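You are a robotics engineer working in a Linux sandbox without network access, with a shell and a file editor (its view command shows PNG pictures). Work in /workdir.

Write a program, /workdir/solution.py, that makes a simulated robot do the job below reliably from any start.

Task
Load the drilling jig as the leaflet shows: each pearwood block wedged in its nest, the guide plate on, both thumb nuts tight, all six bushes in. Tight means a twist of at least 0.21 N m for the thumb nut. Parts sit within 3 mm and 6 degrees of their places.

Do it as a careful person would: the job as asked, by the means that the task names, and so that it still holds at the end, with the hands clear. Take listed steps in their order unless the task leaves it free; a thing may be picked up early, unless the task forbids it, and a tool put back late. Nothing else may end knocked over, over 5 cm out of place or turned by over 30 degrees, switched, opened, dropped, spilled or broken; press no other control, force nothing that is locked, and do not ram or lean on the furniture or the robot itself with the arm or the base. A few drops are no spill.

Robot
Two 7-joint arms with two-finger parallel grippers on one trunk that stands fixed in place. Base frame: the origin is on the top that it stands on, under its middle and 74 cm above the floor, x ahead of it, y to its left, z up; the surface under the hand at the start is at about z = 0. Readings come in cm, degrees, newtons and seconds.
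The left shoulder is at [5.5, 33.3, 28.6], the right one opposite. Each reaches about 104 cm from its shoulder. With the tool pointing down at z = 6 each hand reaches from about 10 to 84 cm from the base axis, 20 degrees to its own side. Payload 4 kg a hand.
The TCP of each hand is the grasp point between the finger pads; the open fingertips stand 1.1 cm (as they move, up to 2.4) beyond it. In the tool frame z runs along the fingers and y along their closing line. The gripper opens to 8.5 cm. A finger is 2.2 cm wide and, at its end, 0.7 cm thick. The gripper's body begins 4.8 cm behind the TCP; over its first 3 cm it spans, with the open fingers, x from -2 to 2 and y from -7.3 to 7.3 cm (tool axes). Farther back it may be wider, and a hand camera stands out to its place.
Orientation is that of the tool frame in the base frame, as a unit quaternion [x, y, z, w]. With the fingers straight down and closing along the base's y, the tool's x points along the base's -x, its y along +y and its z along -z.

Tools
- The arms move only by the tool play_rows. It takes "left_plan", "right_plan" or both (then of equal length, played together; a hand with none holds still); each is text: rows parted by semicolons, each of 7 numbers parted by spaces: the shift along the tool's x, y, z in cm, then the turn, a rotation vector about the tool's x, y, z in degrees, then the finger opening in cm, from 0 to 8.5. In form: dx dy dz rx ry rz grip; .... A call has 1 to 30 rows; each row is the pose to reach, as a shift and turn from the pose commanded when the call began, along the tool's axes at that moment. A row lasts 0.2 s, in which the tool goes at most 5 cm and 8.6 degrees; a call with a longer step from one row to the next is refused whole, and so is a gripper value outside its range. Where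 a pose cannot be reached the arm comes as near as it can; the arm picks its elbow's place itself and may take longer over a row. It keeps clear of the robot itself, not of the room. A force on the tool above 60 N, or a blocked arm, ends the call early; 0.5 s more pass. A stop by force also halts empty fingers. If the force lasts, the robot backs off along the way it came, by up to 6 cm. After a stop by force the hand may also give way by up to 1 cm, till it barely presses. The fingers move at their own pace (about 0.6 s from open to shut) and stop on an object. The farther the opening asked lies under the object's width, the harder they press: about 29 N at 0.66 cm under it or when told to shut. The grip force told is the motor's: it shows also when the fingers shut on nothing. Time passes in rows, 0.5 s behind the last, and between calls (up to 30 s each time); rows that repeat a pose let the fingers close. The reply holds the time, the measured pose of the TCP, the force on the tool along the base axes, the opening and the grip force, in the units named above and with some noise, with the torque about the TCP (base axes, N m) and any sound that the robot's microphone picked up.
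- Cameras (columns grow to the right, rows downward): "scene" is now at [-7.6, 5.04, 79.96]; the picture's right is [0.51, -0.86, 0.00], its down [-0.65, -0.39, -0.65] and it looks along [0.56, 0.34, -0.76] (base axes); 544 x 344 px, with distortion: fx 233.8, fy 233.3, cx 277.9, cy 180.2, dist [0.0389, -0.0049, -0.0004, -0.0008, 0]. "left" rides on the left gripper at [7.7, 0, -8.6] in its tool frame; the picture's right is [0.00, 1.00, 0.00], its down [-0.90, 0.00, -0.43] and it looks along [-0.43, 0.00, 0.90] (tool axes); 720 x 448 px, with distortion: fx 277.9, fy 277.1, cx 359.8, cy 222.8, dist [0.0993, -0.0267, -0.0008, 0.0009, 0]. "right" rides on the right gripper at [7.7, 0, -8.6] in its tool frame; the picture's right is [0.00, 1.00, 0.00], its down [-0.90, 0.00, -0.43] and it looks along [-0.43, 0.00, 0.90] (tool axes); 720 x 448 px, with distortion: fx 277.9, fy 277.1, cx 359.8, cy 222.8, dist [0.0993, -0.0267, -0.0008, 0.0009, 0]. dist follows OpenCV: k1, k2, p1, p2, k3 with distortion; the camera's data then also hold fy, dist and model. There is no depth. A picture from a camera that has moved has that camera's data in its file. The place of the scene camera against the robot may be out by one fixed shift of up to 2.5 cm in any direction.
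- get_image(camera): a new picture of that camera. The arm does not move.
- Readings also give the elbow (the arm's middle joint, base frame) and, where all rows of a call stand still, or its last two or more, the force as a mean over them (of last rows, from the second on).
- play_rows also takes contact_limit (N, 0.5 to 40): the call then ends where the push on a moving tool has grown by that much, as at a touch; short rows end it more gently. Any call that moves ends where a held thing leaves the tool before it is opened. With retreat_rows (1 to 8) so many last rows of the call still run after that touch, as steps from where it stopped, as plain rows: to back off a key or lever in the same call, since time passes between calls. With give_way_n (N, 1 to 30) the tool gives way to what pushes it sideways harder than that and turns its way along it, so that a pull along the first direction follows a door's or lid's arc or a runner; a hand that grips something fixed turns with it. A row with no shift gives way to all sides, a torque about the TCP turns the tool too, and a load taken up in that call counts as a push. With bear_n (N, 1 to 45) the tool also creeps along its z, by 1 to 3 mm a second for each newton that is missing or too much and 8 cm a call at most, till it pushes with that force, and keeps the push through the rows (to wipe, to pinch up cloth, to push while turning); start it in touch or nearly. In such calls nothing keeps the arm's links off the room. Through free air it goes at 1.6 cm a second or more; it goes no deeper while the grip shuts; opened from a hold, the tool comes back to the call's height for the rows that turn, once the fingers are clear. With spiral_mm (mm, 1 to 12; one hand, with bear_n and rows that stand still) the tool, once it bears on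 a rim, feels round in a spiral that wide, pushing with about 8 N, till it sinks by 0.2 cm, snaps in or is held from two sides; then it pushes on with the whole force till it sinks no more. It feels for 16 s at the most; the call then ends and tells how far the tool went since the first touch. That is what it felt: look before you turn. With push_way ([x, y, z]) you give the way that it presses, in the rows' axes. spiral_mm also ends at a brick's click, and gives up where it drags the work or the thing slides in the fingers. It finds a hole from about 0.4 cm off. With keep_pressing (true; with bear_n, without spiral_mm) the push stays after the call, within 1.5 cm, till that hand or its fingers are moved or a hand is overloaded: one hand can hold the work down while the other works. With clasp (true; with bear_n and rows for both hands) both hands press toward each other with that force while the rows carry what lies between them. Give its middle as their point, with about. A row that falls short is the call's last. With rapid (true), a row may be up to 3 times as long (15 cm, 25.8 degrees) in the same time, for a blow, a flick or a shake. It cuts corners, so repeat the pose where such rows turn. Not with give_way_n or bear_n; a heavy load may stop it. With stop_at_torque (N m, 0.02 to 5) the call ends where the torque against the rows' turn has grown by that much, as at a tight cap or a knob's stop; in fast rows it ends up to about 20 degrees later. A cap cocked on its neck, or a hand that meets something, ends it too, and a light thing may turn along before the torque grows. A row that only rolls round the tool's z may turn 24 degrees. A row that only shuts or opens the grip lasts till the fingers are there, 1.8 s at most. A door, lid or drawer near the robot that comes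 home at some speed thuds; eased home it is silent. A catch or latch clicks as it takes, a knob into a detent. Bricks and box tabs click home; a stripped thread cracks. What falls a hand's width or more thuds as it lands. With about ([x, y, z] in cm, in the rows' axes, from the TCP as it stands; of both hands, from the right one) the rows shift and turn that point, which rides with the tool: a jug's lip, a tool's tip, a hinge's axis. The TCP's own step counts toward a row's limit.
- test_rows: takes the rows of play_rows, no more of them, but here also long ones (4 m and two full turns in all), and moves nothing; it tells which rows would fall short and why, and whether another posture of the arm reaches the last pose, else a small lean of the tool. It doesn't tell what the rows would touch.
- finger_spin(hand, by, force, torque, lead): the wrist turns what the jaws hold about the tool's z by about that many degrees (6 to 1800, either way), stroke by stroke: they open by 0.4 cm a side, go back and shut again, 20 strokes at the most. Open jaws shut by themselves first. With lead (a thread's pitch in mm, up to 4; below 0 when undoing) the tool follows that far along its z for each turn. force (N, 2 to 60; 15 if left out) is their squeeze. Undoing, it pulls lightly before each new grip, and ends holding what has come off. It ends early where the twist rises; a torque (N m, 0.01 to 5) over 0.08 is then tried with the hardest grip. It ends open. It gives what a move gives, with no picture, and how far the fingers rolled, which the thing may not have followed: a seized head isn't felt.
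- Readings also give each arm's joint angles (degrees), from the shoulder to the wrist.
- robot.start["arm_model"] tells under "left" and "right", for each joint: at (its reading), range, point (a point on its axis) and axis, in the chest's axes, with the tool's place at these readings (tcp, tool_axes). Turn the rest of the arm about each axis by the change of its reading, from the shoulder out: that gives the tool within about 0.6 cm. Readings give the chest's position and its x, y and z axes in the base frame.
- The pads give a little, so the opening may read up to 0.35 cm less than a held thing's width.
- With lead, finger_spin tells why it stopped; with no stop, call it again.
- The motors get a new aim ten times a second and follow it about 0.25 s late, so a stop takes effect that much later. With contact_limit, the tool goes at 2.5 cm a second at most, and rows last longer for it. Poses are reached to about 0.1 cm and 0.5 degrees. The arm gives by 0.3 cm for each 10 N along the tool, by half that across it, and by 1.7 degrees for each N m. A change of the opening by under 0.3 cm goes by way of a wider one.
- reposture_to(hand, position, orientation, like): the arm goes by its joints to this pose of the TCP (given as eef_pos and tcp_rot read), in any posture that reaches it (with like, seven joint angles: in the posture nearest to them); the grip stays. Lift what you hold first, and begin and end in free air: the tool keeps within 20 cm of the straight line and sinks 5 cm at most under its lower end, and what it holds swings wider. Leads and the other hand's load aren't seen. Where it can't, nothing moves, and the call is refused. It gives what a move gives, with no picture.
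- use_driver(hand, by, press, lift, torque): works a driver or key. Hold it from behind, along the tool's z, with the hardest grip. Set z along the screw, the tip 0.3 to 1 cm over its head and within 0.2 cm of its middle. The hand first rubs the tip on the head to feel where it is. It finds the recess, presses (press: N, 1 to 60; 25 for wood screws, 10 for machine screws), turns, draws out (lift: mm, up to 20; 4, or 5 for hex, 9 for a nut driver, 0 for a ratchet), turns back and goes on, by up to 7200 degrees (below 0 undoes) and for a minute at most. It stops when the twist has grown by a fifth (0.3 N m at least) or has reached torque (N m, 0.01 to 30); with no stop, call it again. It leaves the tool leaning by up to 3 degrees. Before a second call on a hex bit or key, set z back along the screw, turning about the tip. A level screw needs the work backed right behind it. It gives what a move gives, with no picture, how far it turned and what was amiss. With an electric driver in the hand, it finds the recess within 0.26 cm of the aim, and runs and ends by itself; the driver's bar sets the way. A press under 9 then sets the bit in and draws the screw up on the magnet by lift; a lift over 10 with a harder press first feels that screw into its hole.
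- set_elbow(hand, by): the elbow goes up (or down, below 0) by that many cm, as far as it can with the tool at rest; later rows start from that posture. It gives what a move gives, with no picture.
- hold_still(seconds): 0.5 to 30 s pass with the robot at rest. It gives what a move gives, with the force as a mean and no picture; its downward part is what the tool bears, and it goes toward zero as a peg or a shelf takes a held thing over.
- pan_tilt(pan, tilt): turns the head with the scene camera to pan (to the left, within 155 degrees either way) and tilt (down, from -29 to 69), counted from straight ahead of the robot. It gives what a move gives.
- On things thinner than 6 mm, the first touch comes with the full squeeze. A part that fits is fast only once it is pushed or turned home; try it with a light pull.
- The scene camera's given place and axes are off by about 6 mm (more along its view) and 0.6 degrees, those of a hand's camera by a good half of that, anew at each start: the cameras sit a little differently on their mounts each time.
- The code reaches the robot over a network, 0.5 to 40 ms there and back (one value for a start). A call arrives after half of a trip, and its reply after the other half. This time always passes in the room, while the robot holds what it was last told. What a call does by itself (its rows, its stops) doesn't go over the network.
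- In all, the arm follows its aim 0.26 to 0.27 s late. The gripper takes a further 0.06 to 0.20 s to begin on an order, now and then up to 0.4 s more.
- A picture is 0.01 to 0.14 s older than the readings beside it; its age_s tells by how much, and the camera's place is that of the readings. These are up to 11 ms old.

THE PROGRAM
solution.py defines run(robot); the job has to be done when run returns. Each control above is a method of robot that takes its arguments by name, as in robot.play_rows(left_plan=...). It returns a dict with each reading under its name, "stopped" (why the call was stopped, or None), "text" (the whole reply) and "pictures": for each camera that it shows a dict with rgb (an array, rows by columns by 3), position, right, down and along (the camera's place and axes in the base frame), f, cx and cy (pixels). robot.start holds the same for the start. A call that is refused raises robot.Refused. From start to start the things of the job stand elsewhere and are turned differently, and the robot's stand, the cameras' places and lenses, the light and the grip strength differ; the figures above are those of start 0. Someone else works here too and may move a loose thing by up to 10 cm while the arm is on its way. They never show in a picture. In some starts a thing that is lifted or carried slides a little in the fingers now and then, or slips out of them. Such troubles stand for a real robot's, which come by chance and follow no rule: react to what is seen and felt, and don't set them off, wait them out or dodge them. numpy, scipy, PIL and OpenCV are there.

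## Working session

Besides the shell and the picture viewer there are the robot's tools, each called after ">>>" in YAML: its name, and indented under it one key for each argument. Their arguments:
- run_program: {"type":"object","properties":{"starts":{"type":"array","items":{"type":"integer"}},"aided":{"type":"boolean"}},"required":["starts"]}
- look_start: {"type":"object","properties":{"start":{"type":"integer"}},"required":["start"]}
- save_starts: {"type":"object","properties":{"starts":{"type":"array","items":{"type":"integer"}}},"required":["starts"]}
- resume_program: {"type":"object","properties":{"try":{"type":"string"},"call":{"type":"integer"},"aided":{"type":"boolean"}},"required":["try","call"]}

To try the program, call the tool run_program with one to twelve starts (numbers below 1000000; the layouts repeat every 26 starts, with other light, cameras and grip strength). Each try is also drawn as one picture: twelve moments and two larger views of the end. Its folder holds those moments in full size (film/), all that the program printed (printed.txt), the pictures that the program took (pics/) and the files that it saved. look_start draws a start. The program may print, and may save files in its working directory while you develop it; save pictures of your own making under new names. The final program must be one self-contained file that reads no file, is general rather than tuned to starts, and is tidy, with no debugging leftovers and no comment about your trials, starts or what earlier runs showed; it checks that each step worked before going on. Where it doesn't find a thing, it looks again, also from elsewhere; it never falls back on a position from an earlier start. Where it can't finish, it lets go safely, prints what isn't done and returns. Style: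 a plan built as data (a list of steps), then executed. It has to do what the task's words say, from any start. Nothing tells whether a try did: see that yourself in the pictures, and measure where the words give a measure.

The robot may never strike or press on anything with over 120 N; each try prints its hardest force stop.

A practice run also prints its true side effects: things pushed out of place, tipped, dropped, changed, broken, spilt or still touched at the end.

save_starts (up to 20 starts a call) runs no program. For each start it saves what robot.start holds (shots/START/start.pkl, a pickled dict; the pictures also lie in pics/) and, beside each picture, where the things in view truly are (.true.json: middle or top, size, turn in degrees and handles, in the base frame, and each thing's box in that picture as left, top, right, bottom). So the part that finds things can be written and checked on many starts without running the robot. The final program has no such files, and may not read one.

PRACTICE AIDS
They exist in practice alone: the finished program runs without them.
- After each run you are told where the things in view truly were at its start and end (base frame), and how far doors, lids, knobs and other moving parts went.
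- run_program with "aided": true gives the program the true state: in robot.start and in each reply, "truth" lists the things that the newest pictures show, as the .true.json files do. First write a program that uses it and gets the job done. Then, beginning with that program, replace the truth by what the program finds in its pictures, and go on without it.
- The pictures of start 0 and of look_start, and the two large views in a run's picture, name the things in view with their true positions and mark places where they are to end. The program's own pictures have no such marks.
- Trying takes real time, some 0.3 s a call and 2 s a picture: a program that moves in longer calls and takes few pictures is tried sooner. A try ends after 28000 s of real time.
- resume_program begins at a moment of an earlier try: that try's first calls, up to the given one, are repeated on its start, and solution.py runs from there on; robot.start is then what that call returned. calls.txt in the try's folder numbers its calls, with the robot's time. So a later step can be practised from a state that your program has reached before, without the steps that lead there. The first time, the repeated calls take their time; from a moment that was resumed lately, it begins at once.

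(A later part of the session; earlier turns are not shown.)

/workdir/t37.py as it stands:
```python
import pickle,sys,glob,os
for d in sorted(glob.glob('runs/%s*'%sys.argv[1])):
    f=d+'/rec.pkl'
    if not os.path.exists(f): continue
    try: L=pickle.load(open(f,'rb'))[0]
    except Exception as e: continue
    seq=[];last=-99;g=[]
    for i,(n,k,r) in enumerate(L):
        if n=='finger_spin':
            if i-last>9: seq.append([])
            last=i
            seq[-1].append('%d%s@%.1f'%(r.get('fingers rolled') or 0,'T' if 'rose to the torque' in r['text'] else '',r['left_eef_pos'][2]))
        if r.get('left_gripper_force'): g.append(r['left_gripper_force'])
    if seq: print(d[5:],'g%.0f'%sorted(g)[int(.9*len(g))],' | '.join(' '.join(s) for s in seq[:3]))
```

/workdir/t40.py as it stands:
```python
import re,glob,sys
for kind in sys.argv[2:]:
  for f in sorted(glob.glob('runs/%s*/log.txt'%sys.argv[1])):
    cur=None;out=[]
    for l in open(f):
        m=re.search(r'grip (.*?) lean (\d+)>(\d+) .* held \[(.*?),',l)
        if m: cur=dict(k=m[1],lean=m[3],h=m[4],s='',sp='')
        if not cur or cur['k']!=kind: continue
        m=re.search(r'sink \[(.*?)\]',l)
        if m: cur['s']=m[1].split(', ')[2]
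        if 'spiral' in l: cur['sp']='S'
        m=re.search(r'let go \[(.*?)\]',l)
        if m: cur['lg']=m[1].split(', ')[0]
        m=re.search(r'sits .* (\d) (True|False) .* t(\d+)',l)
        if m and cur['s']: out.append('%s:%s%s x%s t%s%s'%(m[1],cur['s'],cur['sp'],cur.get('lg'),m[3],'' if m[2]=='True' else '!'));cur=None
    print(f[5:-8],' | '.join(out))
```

```bash
cd /workdir && python3 t40.py '029' wedge; python3 t40.py '029' block; python3 t37.py 029; for s in 143 148; do grep -n -B4 -A7 -E 'sits block . False' runs/029_start$s/log.txt | grep -v picked | sed -E 's/^[0-9]+[-:]//; s/ t[0-9]+ r[0-9]+//; s/, /,/g' | cut -c1-120 | head -24; done
```

```text
029_start136 1:0.03 x-0.03 t3 | 2:-0.03 x0.07 t1 | 3:-0.03 x0.01 t2 | 4:0.04 x-0.05 t2
029_start139 1:0.43 x-0.02 t3 | 2:-0.13 x-0.01 t2 | 3:-0.01 x-0.02 t2 | 4:0.01 x-0.02 t2
029_start140 1:0.21 x0.11 t3 | 2:0.03 x0.04 t1 | 3:-0.01 x0.06 t1 | 4:0.02 x0.03 t1
029_start143 1:0.06 x0.0 t1 | 2:-0.01 x0.04 t1 | 3:-0.02 x0.04 t2 | 4:0.01 x0.01 t1
029_start145 1:0.03 x0.03 t2 | 2:0.02 x0.02 t1 | 3:0.01 x0.04 t1 | 4:0.03 x0.01 t1
029_start146 1:0.09 x0.06 t1 | 2:0.01 x0.06 t2 | 3:-0.01 x0.05 t1 | 4:0.02 x0.04 t1
029_start148 1:0.3 x0.02 t3 | 2:0.01 x0.05 t1 | 3:0.1 x0.01 t2 | 4:0.01 x0.01 t1
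029_start149 1:0.03 x-0.07 t1 | 2:-0.04 x-0.03 t2 | 3:-0.06 x-0.01 t1 | 4:-0.03 x-0.02 t2
029_start136 1:0.02 x0.05 t1 | 2:0.04 x-0.02 t1 | 3:-0.0 x-0.06 t1 | 4:0.02 x-0.02 t1
029_start139 1:1.11S x0.05 t2 | 2:1.13S x-0.03 t1 | 3:0.06 x0.02 t1 | 4:0.05 x0.01 t1
029_start140 1:-0.08 x-0.02 t1 | 2:0.35S x-0.02 t1 | 3:1.07S x-0.03 t1 | 4:-0.01 x-0.07 t1
029_start143 1:0.01 x0.02 t1 | 2:0.05 x-0.07 t1 | 3:1.24S x-0.05 t1 | 4:1.09S x-0.39 t1! | 4:1.26S x0.02 t1
029_start145 1:0.0 x0.01 t1 | 2:-0.11 x-0.03 t1 | 3:0.08 x0.0 t1 | 4:0.03 x-0.13 t2
029_start146 1:0.04 x0.04 t1 | 2:0.14 x0.03 t1 | 3:0.01 x-0.06 t1 | 4:1.16S x0.14 t1
029_start148 1:0.0 x-0.06 t1 | 2:1.09S x-0.23 t0 | 3:1.22S x-0.01 t6! | 3:0.22 x0.01 t1 | 4:0.36S x-0.0 t1
029_start149 1:0.04 x-0.03 t2 | 2:0.05 x-0.12 t1 | 3:0.03 x-0.06 t1 | 4:0.04 x-0.05 t2
029_start136 g41 720@10.2 720@9.8 720@9.8 1T@9.9 21T@9.9 | 720@10.2 720@9.8 720@9.6 10T@9.9 16T@9.9
029_start139 g39 720@10.3 720@9.7 720@9.5 11T@10.0 1T@9.9 | 720@10.4 720@9.6 720@9.7 10T@9.9 1T@10.0
029_start140 g43 720@10.4 720@9.6 720@9.4 22T@9.9 1T@9.9 | 720@10.3 720@9.9 720@9.6 55T@9.9 22T@10.0
029_start143 g36 720@10.2 720@9.4 720@9.5 16T@9.8 53T@9.8 | 720@10.1 720@9.6 720@9.5 2T@9.8 44T@9.8
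029_start145 g31 720@10.4 720@9.7 720@9.7 11T@9.8 45T@9.8 | 720@10.7 720@9.8 720@9.9 11T@10.2 1T@10.2
029_start146 g22 720@10.2 720@9.6 720@9.8 21T@9.8 220T@9.7 | 720@10.3 720@9.6 720@9.5 45T@9.9 360@10.1 2T@9.8
029_start148 g37 720@10.0 720@9.6 720@9.6 54T@9.7 17T@9.7 | 720@10.2 720@9.6 720@9.6 26T@9.9 1T@9.9
029_start149 g34 720@10.5 720@9.9 720@9.9 11T@10.2 38T@10.2 | 720@10.3 720@9.8 720@9.5 45T@9.8 11T@9.9
c228 p53 load [0.0,0.0,0.0] [0.0,0.0,0.0] 
c234 p53 sink [0.11,0.01,1.09]
c235 p53   press 6 {'spiral_mm': 3} [32.01,37.29,7.14] [1.6,-0.4,5.6]  []
c238 p53 let go [-0.39,-0.02,0.05]
c250 p55 sits block 4 False 0.72 170 [-0.33,-0.07,0.09] t1 
c258 p57 sits block 4 False 0.68 361 [-0.32,-0.04,0.1] t0 
c259 p57   elbow [-14.1,17.0,-5.5,134.1,3.6,28.9,76.3]
c259 p57 == block 4
c267 p59 inspect block 2 [32.72,37.36,3.55] 0.55 
c267 p59 sits block 4 False 0.55 279 [-0.34,-0.05,0.1] t1 
c269 p59 grip block lean 0>0 w 2.6 3.0 held [-0.0,-0.0,3.61] to [33.1,37.4,3.5]
c282 p61 load [0.0,0.0,0.0] [0.0,0.0,0.0] 
c284 p61 sink [-0.02,-0.12,1.26]
c285 p61   press 6 {'spiral_mm': 3} [32.82,37.46,7.17] [0.7,-1.0,6.4]  []
c288 p61 let go [0.02,0.01,0.14]
c300 p63 sits block 4 True 0.72 159 [-0.02,0.0,0.09] t1 
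c182 p47 load [0.0,0.0,0.0] [0.0,0.0,0.0] 
c188 p47 sink [0.05,-0.09,1.22]
c189 p47   press 6 {'spiral_mm': 3} [32.81,43.01,7.04] [-0.3,-8.2,6.6]  []
c192 p47 let go [-0.01,0.04,0.13]
c201 p49 sits block 3 False 0.72 154 [-0.03,0.09,0.31] t6 
c207 p51 sits block 3 False 0.68 317 [-0.02,0.11,0.37] t6 
c208 p51   elbow [-36.3,17.9,-19.9,131.0,11.3,32.2,67.4]
c208 p51 == block 3
c214 p53 inspect block 2 [33.01,43.0,4.76] 0.62 
c214 p53 sits block 3 False 0.62 446 [-0.05,0.11,0.36] t6 
c216 p53 grip block lean 6>0 w 4.5 5.7 held [0.0,0.0,2.32] to [33.1,42.9,4.4]
c229 p55 load [0.0,0.0,0.0] [0.0,0.0,0.0] 
c235 p55 sink [-0.0,-0.05,0.22]
c238 p55 let go [0.01,-0.08,0.15]
c247 p57 sits block 3 True 0.79 152 [-0.06,-0.02,0.0] t1 
c247 p57 == block 4
```

```bash
cd /workdir && ls && cat mk.sh && wc -l src/*.py && ls runs | tail -20
```

```text
base.py
dev.py
e1.py
e2.py
e3.py
ex1.py
ex2.py
ex3.py
ex4.py
ex5.py
ex6.py
grid.py
inject.py
lg.py
lg.sh
mk.sh
patch.py
pics
resume.py
runs
shots
solution.py
src
src_v17
src_v18
src_v19
src_v20
start0
sub.py
t1.py
t10.py
t11.py
t12.py
t13.py
t14.py
t15.py
t16.py
t17.py
t18.py
t19.py
t2.py
t20.py
t21.py
t22.py
t23.py
t24.py
t25.py
t26.py
t27.py
t28.py
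t29.py
t3.py
t30.py
t31.py
t32.py
t33.py
t34.py
t35.py
t36.py
t37.py
t38.py
t39.py
t4.py
t40.py
t41.py
t42.py
t5.py
t6.py
t7.py
t8.py
t9.py
tab.py
tri0.py
v
cd /workdir; cat src/[a-z]_*.py ${1-patch.py} > solution.py; python3 -c "import solution"
   204 src/a_geom.py
   184 src/b_models.py
   196 src/c_fit.py
   308 src/d_find.py
   182 src/e_arm.py
   208 src/f_bench.py
   182 src/g_grasp.py
   303 src/h_hand.py
   385 src/i_job.py
  2152 total
026_start127
026_start128
027_start128
028_start127
028_start128
028_start131
028_start132
028_start134
028_start135
028_start138
028_start141
029_start136
029_start139
029_start140
029_start143
029_start145
029_start146
029_start148
029_start149
030_start145
```

```bash
cd /workdir && cat src/a_geom.py src/b_models.py
```

```text
import itertools
from dataclasses import dataclass
from functools import cached_property, lru_cache
from operator import attrgetter, itemgetter

import cv2
import numpy as np
from scipy import fft, ndimage
from scipy.spatial.transform import Rotation

# ---------------------------------------------------------------- geometry

EX, EY, EZ = np.eye(3)


def unit(v):
    return v / np.maximum(np.linalg.norm(v, axis=-1, keepdims=True), 1e-9)


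def turn(axis, degrees):
    return cv2.Rodrigues(unit(np.asarray(axis, float)) * np.radians(degrees))[0]


def rotvec(R):
    return Rotation.from_matrix(R).as_rotvec(degrees=True)


def pose(R=np.eye(3), t=(0, 0, 0)):
    T = np.eye(4)
    T[:3, :3], T[:3, 3] = R, t
    return T


def inverse(T):
    return pose(T[:3, :3].T, -T[:3, :3].T @ T[:3, 3])


def carry(T, points):
    return np.asarray(points, float) @ T[:3, :3].T + T[:3, 3]


def shifted(T, by):
    return pose(T[:3, :3], T[:3, 3] + by)


def raised(T, by):
    return shifted(T, by * EZ)


def nudged(T, step):
    """T shifted by step[:3] and turned about its own origin by step[3:] (radians)."""
    return pose(cv2.Rodrigues(np.array(step[3:6]))[0] @ T[:3, :3], T[:3, 3] + step[:3])


def angle(a, b):
    return np.degrees(np.arccos(np.clip(unit(a) @ unit(b), -1, 1)))


def bearing(v):
    return np.degrees(np.arctan2(v[1], v[0]))


def apart(A, B):
    """The distance and the angle between two poses."""
    return np.linalg.norm(A[:3, 3] - B[:3, 3]), np.linalg.norm(rotvec(A[:3, :3].T @ B[:3, :3]))


def wrap(degrees, period=360):
    return (degrees + period / 2) % period - period / 2


def swing(a, b):
    """The smallest turn that takes direction a to direction b."""
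    axis = np.cross(a, b)
    if np.linalg.norm(axis) < 1e-9:
        axis = np.cross(a, EX if abs(a[0]) < 0.9 else EY)
    return turn(axis, angle(a, b))


def rectangle(x0, x1, y0, y1, z):
    return np.array([(x0, y0, z), (x1, y0, z), (x1, y1, z), (x0, y1, z)], float)


class Shape:
    """A solid made of boxes and upright cylinders, with the edges that a camera sees on it."""

    def __init__(self, spacing=0.3):
        self.spacing = spacing
        self.boxes, self.rods = np.zeros((0, 6)), np.zeros((0, 5))
        self.points, self.tangents = np.zeros((0, 3)), np.zeros((0, 3))
        self.skin = np.zeros((0, 3))

    def add_edge(self, points, tangents):
        self.points = np.vstack([self.points, points])
        self.tangents = np.vstack([self.tangents, tangents])

    def line(self, a, b):
        n = max(1, round(np.linalg.norm(b - a) / self.spacing))
        self.add_edge(a + np.outer((np.arange(n) + 0.5) / n, b - a), np.tile(unit(b - a), (n, 1)))

    def loft(self, *loops):
        """Edges round each loop of corners, and from each loop to the next."""
        for loop in loops:
            for a, b in zip(loop, np.roll(loop, 1, axis=0)):
                self.line(a, b)
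        for lower, upper in zip(loops, loops[1:]):
            for a, b in zip(lower, upper):
                self.line(a, b)

    def ring(self, x, y, z, radius):
        n = max(8, round(2 * np.pi * radius / self.spacing))
        a = np.arange(n) * 2 * np.pi / n
        self.add_edge(np.c_[x + radius * np.cos(a), y + radius * np.sin(a), np.full(n, z)],
                      np.c_[-np.sin(a), np.cos(a), np.zeros(n)])

    def box(self, x0, x1, y0, y1, z0, z1, edges=True):
        low, high = np.sort([(x0, y0, z0), (x1, y1, z1)], axis=0)
        self.boxes = np.vstack([self.boxes, np.r_[(low + high) / 2, (high - low) / 2]])
        if edges:
            self.loft(rectangle(x0, x1, y0, y1, z0), rectangle(x0, x1, y0, y1, z1))

    def rod(self, x, y, radius, z0, z1, rims=(True, True)):
        self.rods = np.vstack([self.rods, (x, y, (z0 + z1) / 2, radius, (z1 - z0) / 2)])
        for z, shown in zip((z0, z1), rims):
            if shown:
                self.ring(x, y, z, radius)

    def finish(self, gap=0.35):
        """Covers the surface with points, for clearance checks."""
        def steps(half):
            return np.linspace(-half, half, int(2 * half / gap) + 2)
        skin = []
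        for box in self.boxes:
            grid = np.stack(np.meshgrid(*map(steps, box[3:])), -1).reshape(-1, 3)
            skin.append(box[:3] + grid[(np.abs(grid) > box[3:] - 1e-6).any(axis=1)])
        for x, y, z, radius, half in self.rods:
            for r in np.linspace(radius, 0, int(radius / gap) + 2):
                a, h = np.meshgrid(np.linspace(0, 2 * np.pi, int(7 * r / gap) + 4, endpoint=False),
                                   steps(half) if r == radius else (-half, half))
                skin.append(np.c_[x + r * np.cos(a.ravel()), y + r * np.sin(a.ravel()), z + h.ravel()])
        self.skin = np.vstack(skin)
        self.radius = np.linalg.norm(self.skin, axis=1).max()
        return self

    @cached_property
    def corners(self):
        """For each box and cylinder, points whose hull it is."""
        cube = np.array(list(itertools.product((-1, 1), repeat=3)))
        drum = np.array([turn(EZ, yaw)[:, 0] + (0, 0, z) for yaw in range(0, 360, 20) for z in (-1, 1)])
        return ([box[:3] + cube * box[3:] for box in self.boxes]
                + [rod[:3] + drum * rod[[3, 3, 4]] for rod in self.rods])

    def depth(self, R):
        """How far the solid reaches below its origin when it is turned by R."""
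        return -(self.skin @ R[2]).min()

    def outline(self, eye):
        """Edge points and their tangents, with the cylinders' limbs as seen from eye."""
        points, tangents = [self.points], [self.tangents]
        for x, y, z, radius, half in self.rods:
            away = np.hypot(eye[0] - x, eye[1] - y)
            if away > radius:
                n = max(1, round(2 * half / self.spacing))
                heights = z + half * ((2 * np.arange(n) + 1) / n - 1)
                for side in (-1, 1):
                    a = np.arctan2(eye[1] - y, eye[0] - x) + side * np.arccos(radius / away)
                    points.append(np.c_[np.full(n, x + radius * np.cos(a)), np.full(n, y + radius * np.sin(a)), heights])
                    tangents.append(np.tile(EZ, (n, 1)))
        return np.vstack(points), np.vstack(tangents)

    def hides(self, points, eye, grow):
        """Which of the points the solid, grown by so much, hides from eye."""
        ray = eye - points
        ray = np.where(np.abs(ray) < 1e-9, 1e-9, ray)[:, None]
        hidden = np.zeros(len(points), bool)
        if len(self.boxes):
            middle = (self.boxes[:, :3] - points[:, None]) / ray
            half = (self.boxes[:, 3:] + grow) / np.abs(ray)
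            hidden |= (np.maximum((middle - half).max(2), 0) < np.minimum((middle + half).min(2), 1)).any(1)
        if len(self.rods):
            to = self.rods[:, :3] - points[:, None]
            length = (ray[..., :2] ** 2).sum(2)
            middle = (to[..., :2] * ray[..., :2]).sum(2) / length
            square = middle ** 2 - ((to[..., :2] ** 2).sum(2) - (self.rods[:, 3] + grow) ** 2) / length
            half = np.sqrt(np.maximum(square, 0))
            level, rise = to[..., 2] / ray[..., 2], (self.rods[:, 4] + grow) / np.abs(ray[..., 2])
            enter = np.maximum(np.maximum(middle - half, level - rise), 0)
            hidden |= (enter < np.minimum(np.minimum(middle + half, level + rise), 1)).any(1)
        return hidden

    def distance(self, points):
        """Signed distance of each point from the solid."""
        def gap(q):
            return np.sqrt((np.maximum(q, 0) ** 2).sum(2)) + np.minimum(q.max(2), 0)
        best = np.full(len(points), np.inf)
        if len(self.boxes):
            best = gap(np.abs(points[:, None] - self.boxes[:, :3]) - self.boxes[:, 3:]).min(1)
        if len(self.rods):
            to = points[:, None] - self.rods[:, :3]
            q = np.stack([np.hypot(to[..., 0], to[..., 1]), np.abs(to[..., 2])], 2) - self.rods[:, 3:]
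            best = np.minimum(best, gap(q).min(1))
        return best


# ---------------------------------------------------------------- the kit and the hand (cm)

# The jig's frame lies on the bench midway between the studs; x points away from the label.
STUD_Y, SHOULDER_Z, STUD_TOP = 14.0, 6.05, 8.1
POCKET_X = (-3.98, 1.57)
NESTS = ((8.5, 1.35, 1.2), (3.2, 2.3, 3.1), (-3.2, 2.3, 3.1), (-8.5, 1.35, 1.2))    # y, half width, floor
NEST_DEPTH, BLOCK_TOP = 1.2, 5.7
NUT_LEAD = 1.25    # mm
SMALL_HOLES, LARGE_HOLES = (4.45, 1.95, -1.95, -4.45), (8.5, -8.5)


def jig_shape():
    s = Shape(0.5)
    s.box(-5.9, 3.4, -16.5, 16.5, 0, 0.8, edges=False)
    s.loft(rectangle(-5.9, 3.4, -16.5, 16.5, 0.8))
    x0, x1 = POCKET_X
    for y, half, floor in NESTS:
        outer, rim = (-4.72, 2.33, y - half - 0.68, y + half + 0.68), floor + NEST_DEPTH
        s.box(*outer, 0.7, floor, edges=False)
        s.box(outer[0], x0, *outer[2:], 0.7, rim, edges=False)
        s.box(x1, outer[1], *outer[2:], 0.7, rim, edges=False)
        s.box(*outer[:3], y - half, 0.7, rim, edges=False)
        s.box(*outer[:2], y + half, outer[3], 0.7, rim, edges=False)
        s.loft(rectangle(*outer, 0.8), rectangle(*outer, rim))
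        s.loft(rectangle(x0, x1, y - half, y + half, rim))
    for y in (STUD_Y, -STUD_Y):
        s.rod(0, y, 0.9, 0.8, SHOULDER_Z, rims=(False, True))
        s.rod(0, y, 0.4, SHOULDER_Z, STUD_TOP, rims=(False, False))
    return s.finish()


def plate_shape():
    s = Shape(0.3)
    s.box(-1.9, 1.9, -15.8, 15.8, -0.5, 0.5)
    for holes, radius in ((SMALL_HOLES, 0.53), (LARGE_HOLES, 1.13), ((STUD_Y, -STUD_Y), 0.48)):
        for y in holes:
            s.ring(0, y, 0.5, radius)
    return s.finish()


def board_shape(length, width, height, pegs=()):
    s = Shape(0.4)
    s.box(-length / 2, length / 2, -width / 2, width / 2, 0, height, edges=False)
    s.loft(rectangle(-length / 2, length / 2, -width / 2, width / 2, height))
    for x, y in pegs:
        s.rod(x, y, 0.8, height, height + 0.45, rims=(False, False))
        s.rod(x, y, 0.35, height, height + 1.4, rims=(False, False))
    return s.finish()


def stand_shape():
    """The plate's rest, about the middle of the plate that lies on it."""
    s = Shape()
    s.box(-0.8, 0.8, -11, 11, -1.7, -1.2, edges=False)
    for y in (-11, 11):
        s.box(-2.7, 2.7, y - 0.7, y + 0.7, -1.7, -0.5, edges=False)
    return s.finish()


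def leaflet_shape():
    """An easel about the middle of its front edge; x points to its back."""
    s = Shape(0.8)
    for z in np.arange(0, 26.5, 1.5):
        s.box((z + 1.5) * 0.57, z * 0.57 + 2.5, -20.8, 20.8, z, z + 1.5, edges=False)
    s.box(0.3, 19.3, -20.8, 20.8, 0, 0.1, edges=False)
    s.line(np.array([0, -21, 0.1]), np.array([0, 21, 0.1]))
    for y in (-21, 21):
        s.line(np.array([0, y, 0.1]), np.array([19.3, y, 0.1]))
        s.line(np.array([0, y, 0.1]), np.array([15.1, y, 26.5]))
    return s.finish(0.5)


def headed_shape(head, head_height, shank, shank_height, bore):
    """A bush or a nut about its middle, with z toward the head."""
    s = Shape(0.2)
    top = (head_height + shank_height) / 2
    s.rod(0, 0, head, top - head_height, top)
    s.rod(0, 0, shank, -top, top - head_height, rims=(True, False))
    s.ring(0, 0, top, bore)
    s.ring(0, 0, -top, bore)
    return s.finish()


def block_shape():
    s = Shape(0.3)
    s.box(-2.25, 2.25, -2.25, 2.25, -1.3, 1.3)
    return s.finish()


def wedge_shape():
    """The wedge about its middle: x across its thickness, z toward its head."""
    s = Shape(0.2)
    s.box(-0.5, 0.5, -1.2, 1.2, -1.5, 2.0, edges=False)
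    s.box(-0.3, 0.3, -1.2, 1.2, -2.0, -1.4, edges=False)
    s.loft(rectangle(-0.3, 0.3, -1.2, 1.2, -2.0), rectangle(-0.5, 0.5, -1.2, 1.2, -1.5),
           rectangle(-0.5, 0.5, -1.2, 1.2, 2.0))
    return s.finish()


def foot_shape():
    s = Shape()
    s.rod(0, 0, 5.4, 0, 8, rims=(False, False))
    return s.finish(1.0)


SHAPES = {
    'jig': jig_shape(), 'plate': plate_shape(), 'block': block_shape(), 'wedge': wedge_shape(),
    'small bush': headed_shape(0.8, 1.2, 0.5, 1.0, 0.2),
    'large bush': headed_shape(1.5, 1.2, 1.1, 1.0, 0.78),
    'nut': headed_shape(1.4, 1.0, 0.9, 0.5, 0.45),
    'nut board': board_shape(19, 10, 1.8, pegs=((7.1, 2.5), (7.1, -2.5))),
    'slot board': board_shape(8.8, 8.2, 1.8), 'stand': stand_shape(), 'leaflet': leaflet_shape(), 'foot': foot_shape(),
}
KIT = {'block': 4, 'wedge': 4, 'nut': 2, 'large bush': 2, 'small bush': 4}
ROUND = {'nut': 0.5, 'small bush': 1.0, 'large bush': 1.0}    # with the length that may sit in a hole

AXES = [sign * axis for axis in (EZ, EX, EY) for sign in (1, -1)]
ROUND_RESTS = [EZ, -EZ] + [turn(EZ, yaw)[:, 0] for yaw in range(0, 360, 5)]
RESTS = {'block': AXES, 'wedge': AXES, 'plate': AXES[:2],    # which of a part's directions may point up at rest
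         'nut': ROUND_RESTS, 'small bush': ROUND_RESTS, 'large bush': ROUND_RESTS}


def fingertip(opening):
    """How far the fingertips stand beyond the TCP."""
    return np.sqrt(5.71 ** 2 - (opening / 2 - 0.5) ** 2) - 3.28


def hand_shape(opening, with_camera=True):
    s = Shape()
    tip, gap = fingertip(opening), opening / 2
    for side in (-1, 1):
        for half, y0, y1, z0, z1 in ((1.1, gap, gap + 0.7, tip - 3.8, tip),
                                     (0.8, gap + 0.7, gap + 1.3, tip - 3.8, tip - 0.55),
                                     (1.4, gap, gap + 1.9, tip - 4.4, tip - 3.7),
                                     (1.5, gap, gap + 3.3, tip - 5.6, tip - 4.3),
                                     (1.9, max(gap - 2.6, 0), max(gap + 3.3, 4.8), -7, tip - 5.6),
                                     (1.9, 0, max(gap + 3.3, 6.5), -9.4, -4.9)):
            s.box(-half, half, side * y0, side * y1, z0, z1, edges=False)
    if with_camera:
        s.box(-5.4, 3.8, -3.8, 3.8, -14, -8.4, edges=False)
        s.box(3.8, 10.1, -1.5, 1.5, -14, -8.4, edges=False)
        s.box(-4.7, 8.5, -4.7, 4.7, -32, -13, edges=False)
    return s


@lru_cache(maxsize=None)
def hand_skin(opening):
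    """Points on the hand, in the tool's frame: the farther from the fingertips, the coarser and the farther out."""
    skins = []
    for box in hand_shape(opening).boxes:
        back = fingertip(opening) - box[2] - box[5]
        piece = Shape()
        piece.boxes = (box + np.r_[0, 0, 0, 1, 1, 1] * 0.04 * max(back - 1, 0))[None]
        skins.append(piece.finish(0.3 + 0.1 * back).skin)
    return np.vstack(skins)


MOUNT = pose(turn(EY, -25.5) @ turn(EZ, 90), (7.7, 0, -8.68))    # the camera in the tool's frame


by_score = attrgetter('score')


class Thing:
    def __init__(self, kind, T, shape=None):
        self.kind, self.T, self.shape = kind, T, shape or SHAPES[kind]
        self.score, self.seen = 0.0, 0    # how well, and at how many edge points, the pictures bear it out
        self.tries, self.place, self.tight, self.harmless_at = 0, None, False, None

    @property
    def at(self):
        return self.T[:3, 3]

    def skin(self):
        return carry(self.T, self.shape.skin)

    def distance(self, points):
        return self.shape.distance(carry(inverse(self.T), points))

    def hides(self, points, eye, grow):
        back = inverse(self.T)
        return self.shape.hides(carry(back, points), carry(back, eye), grow)
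```

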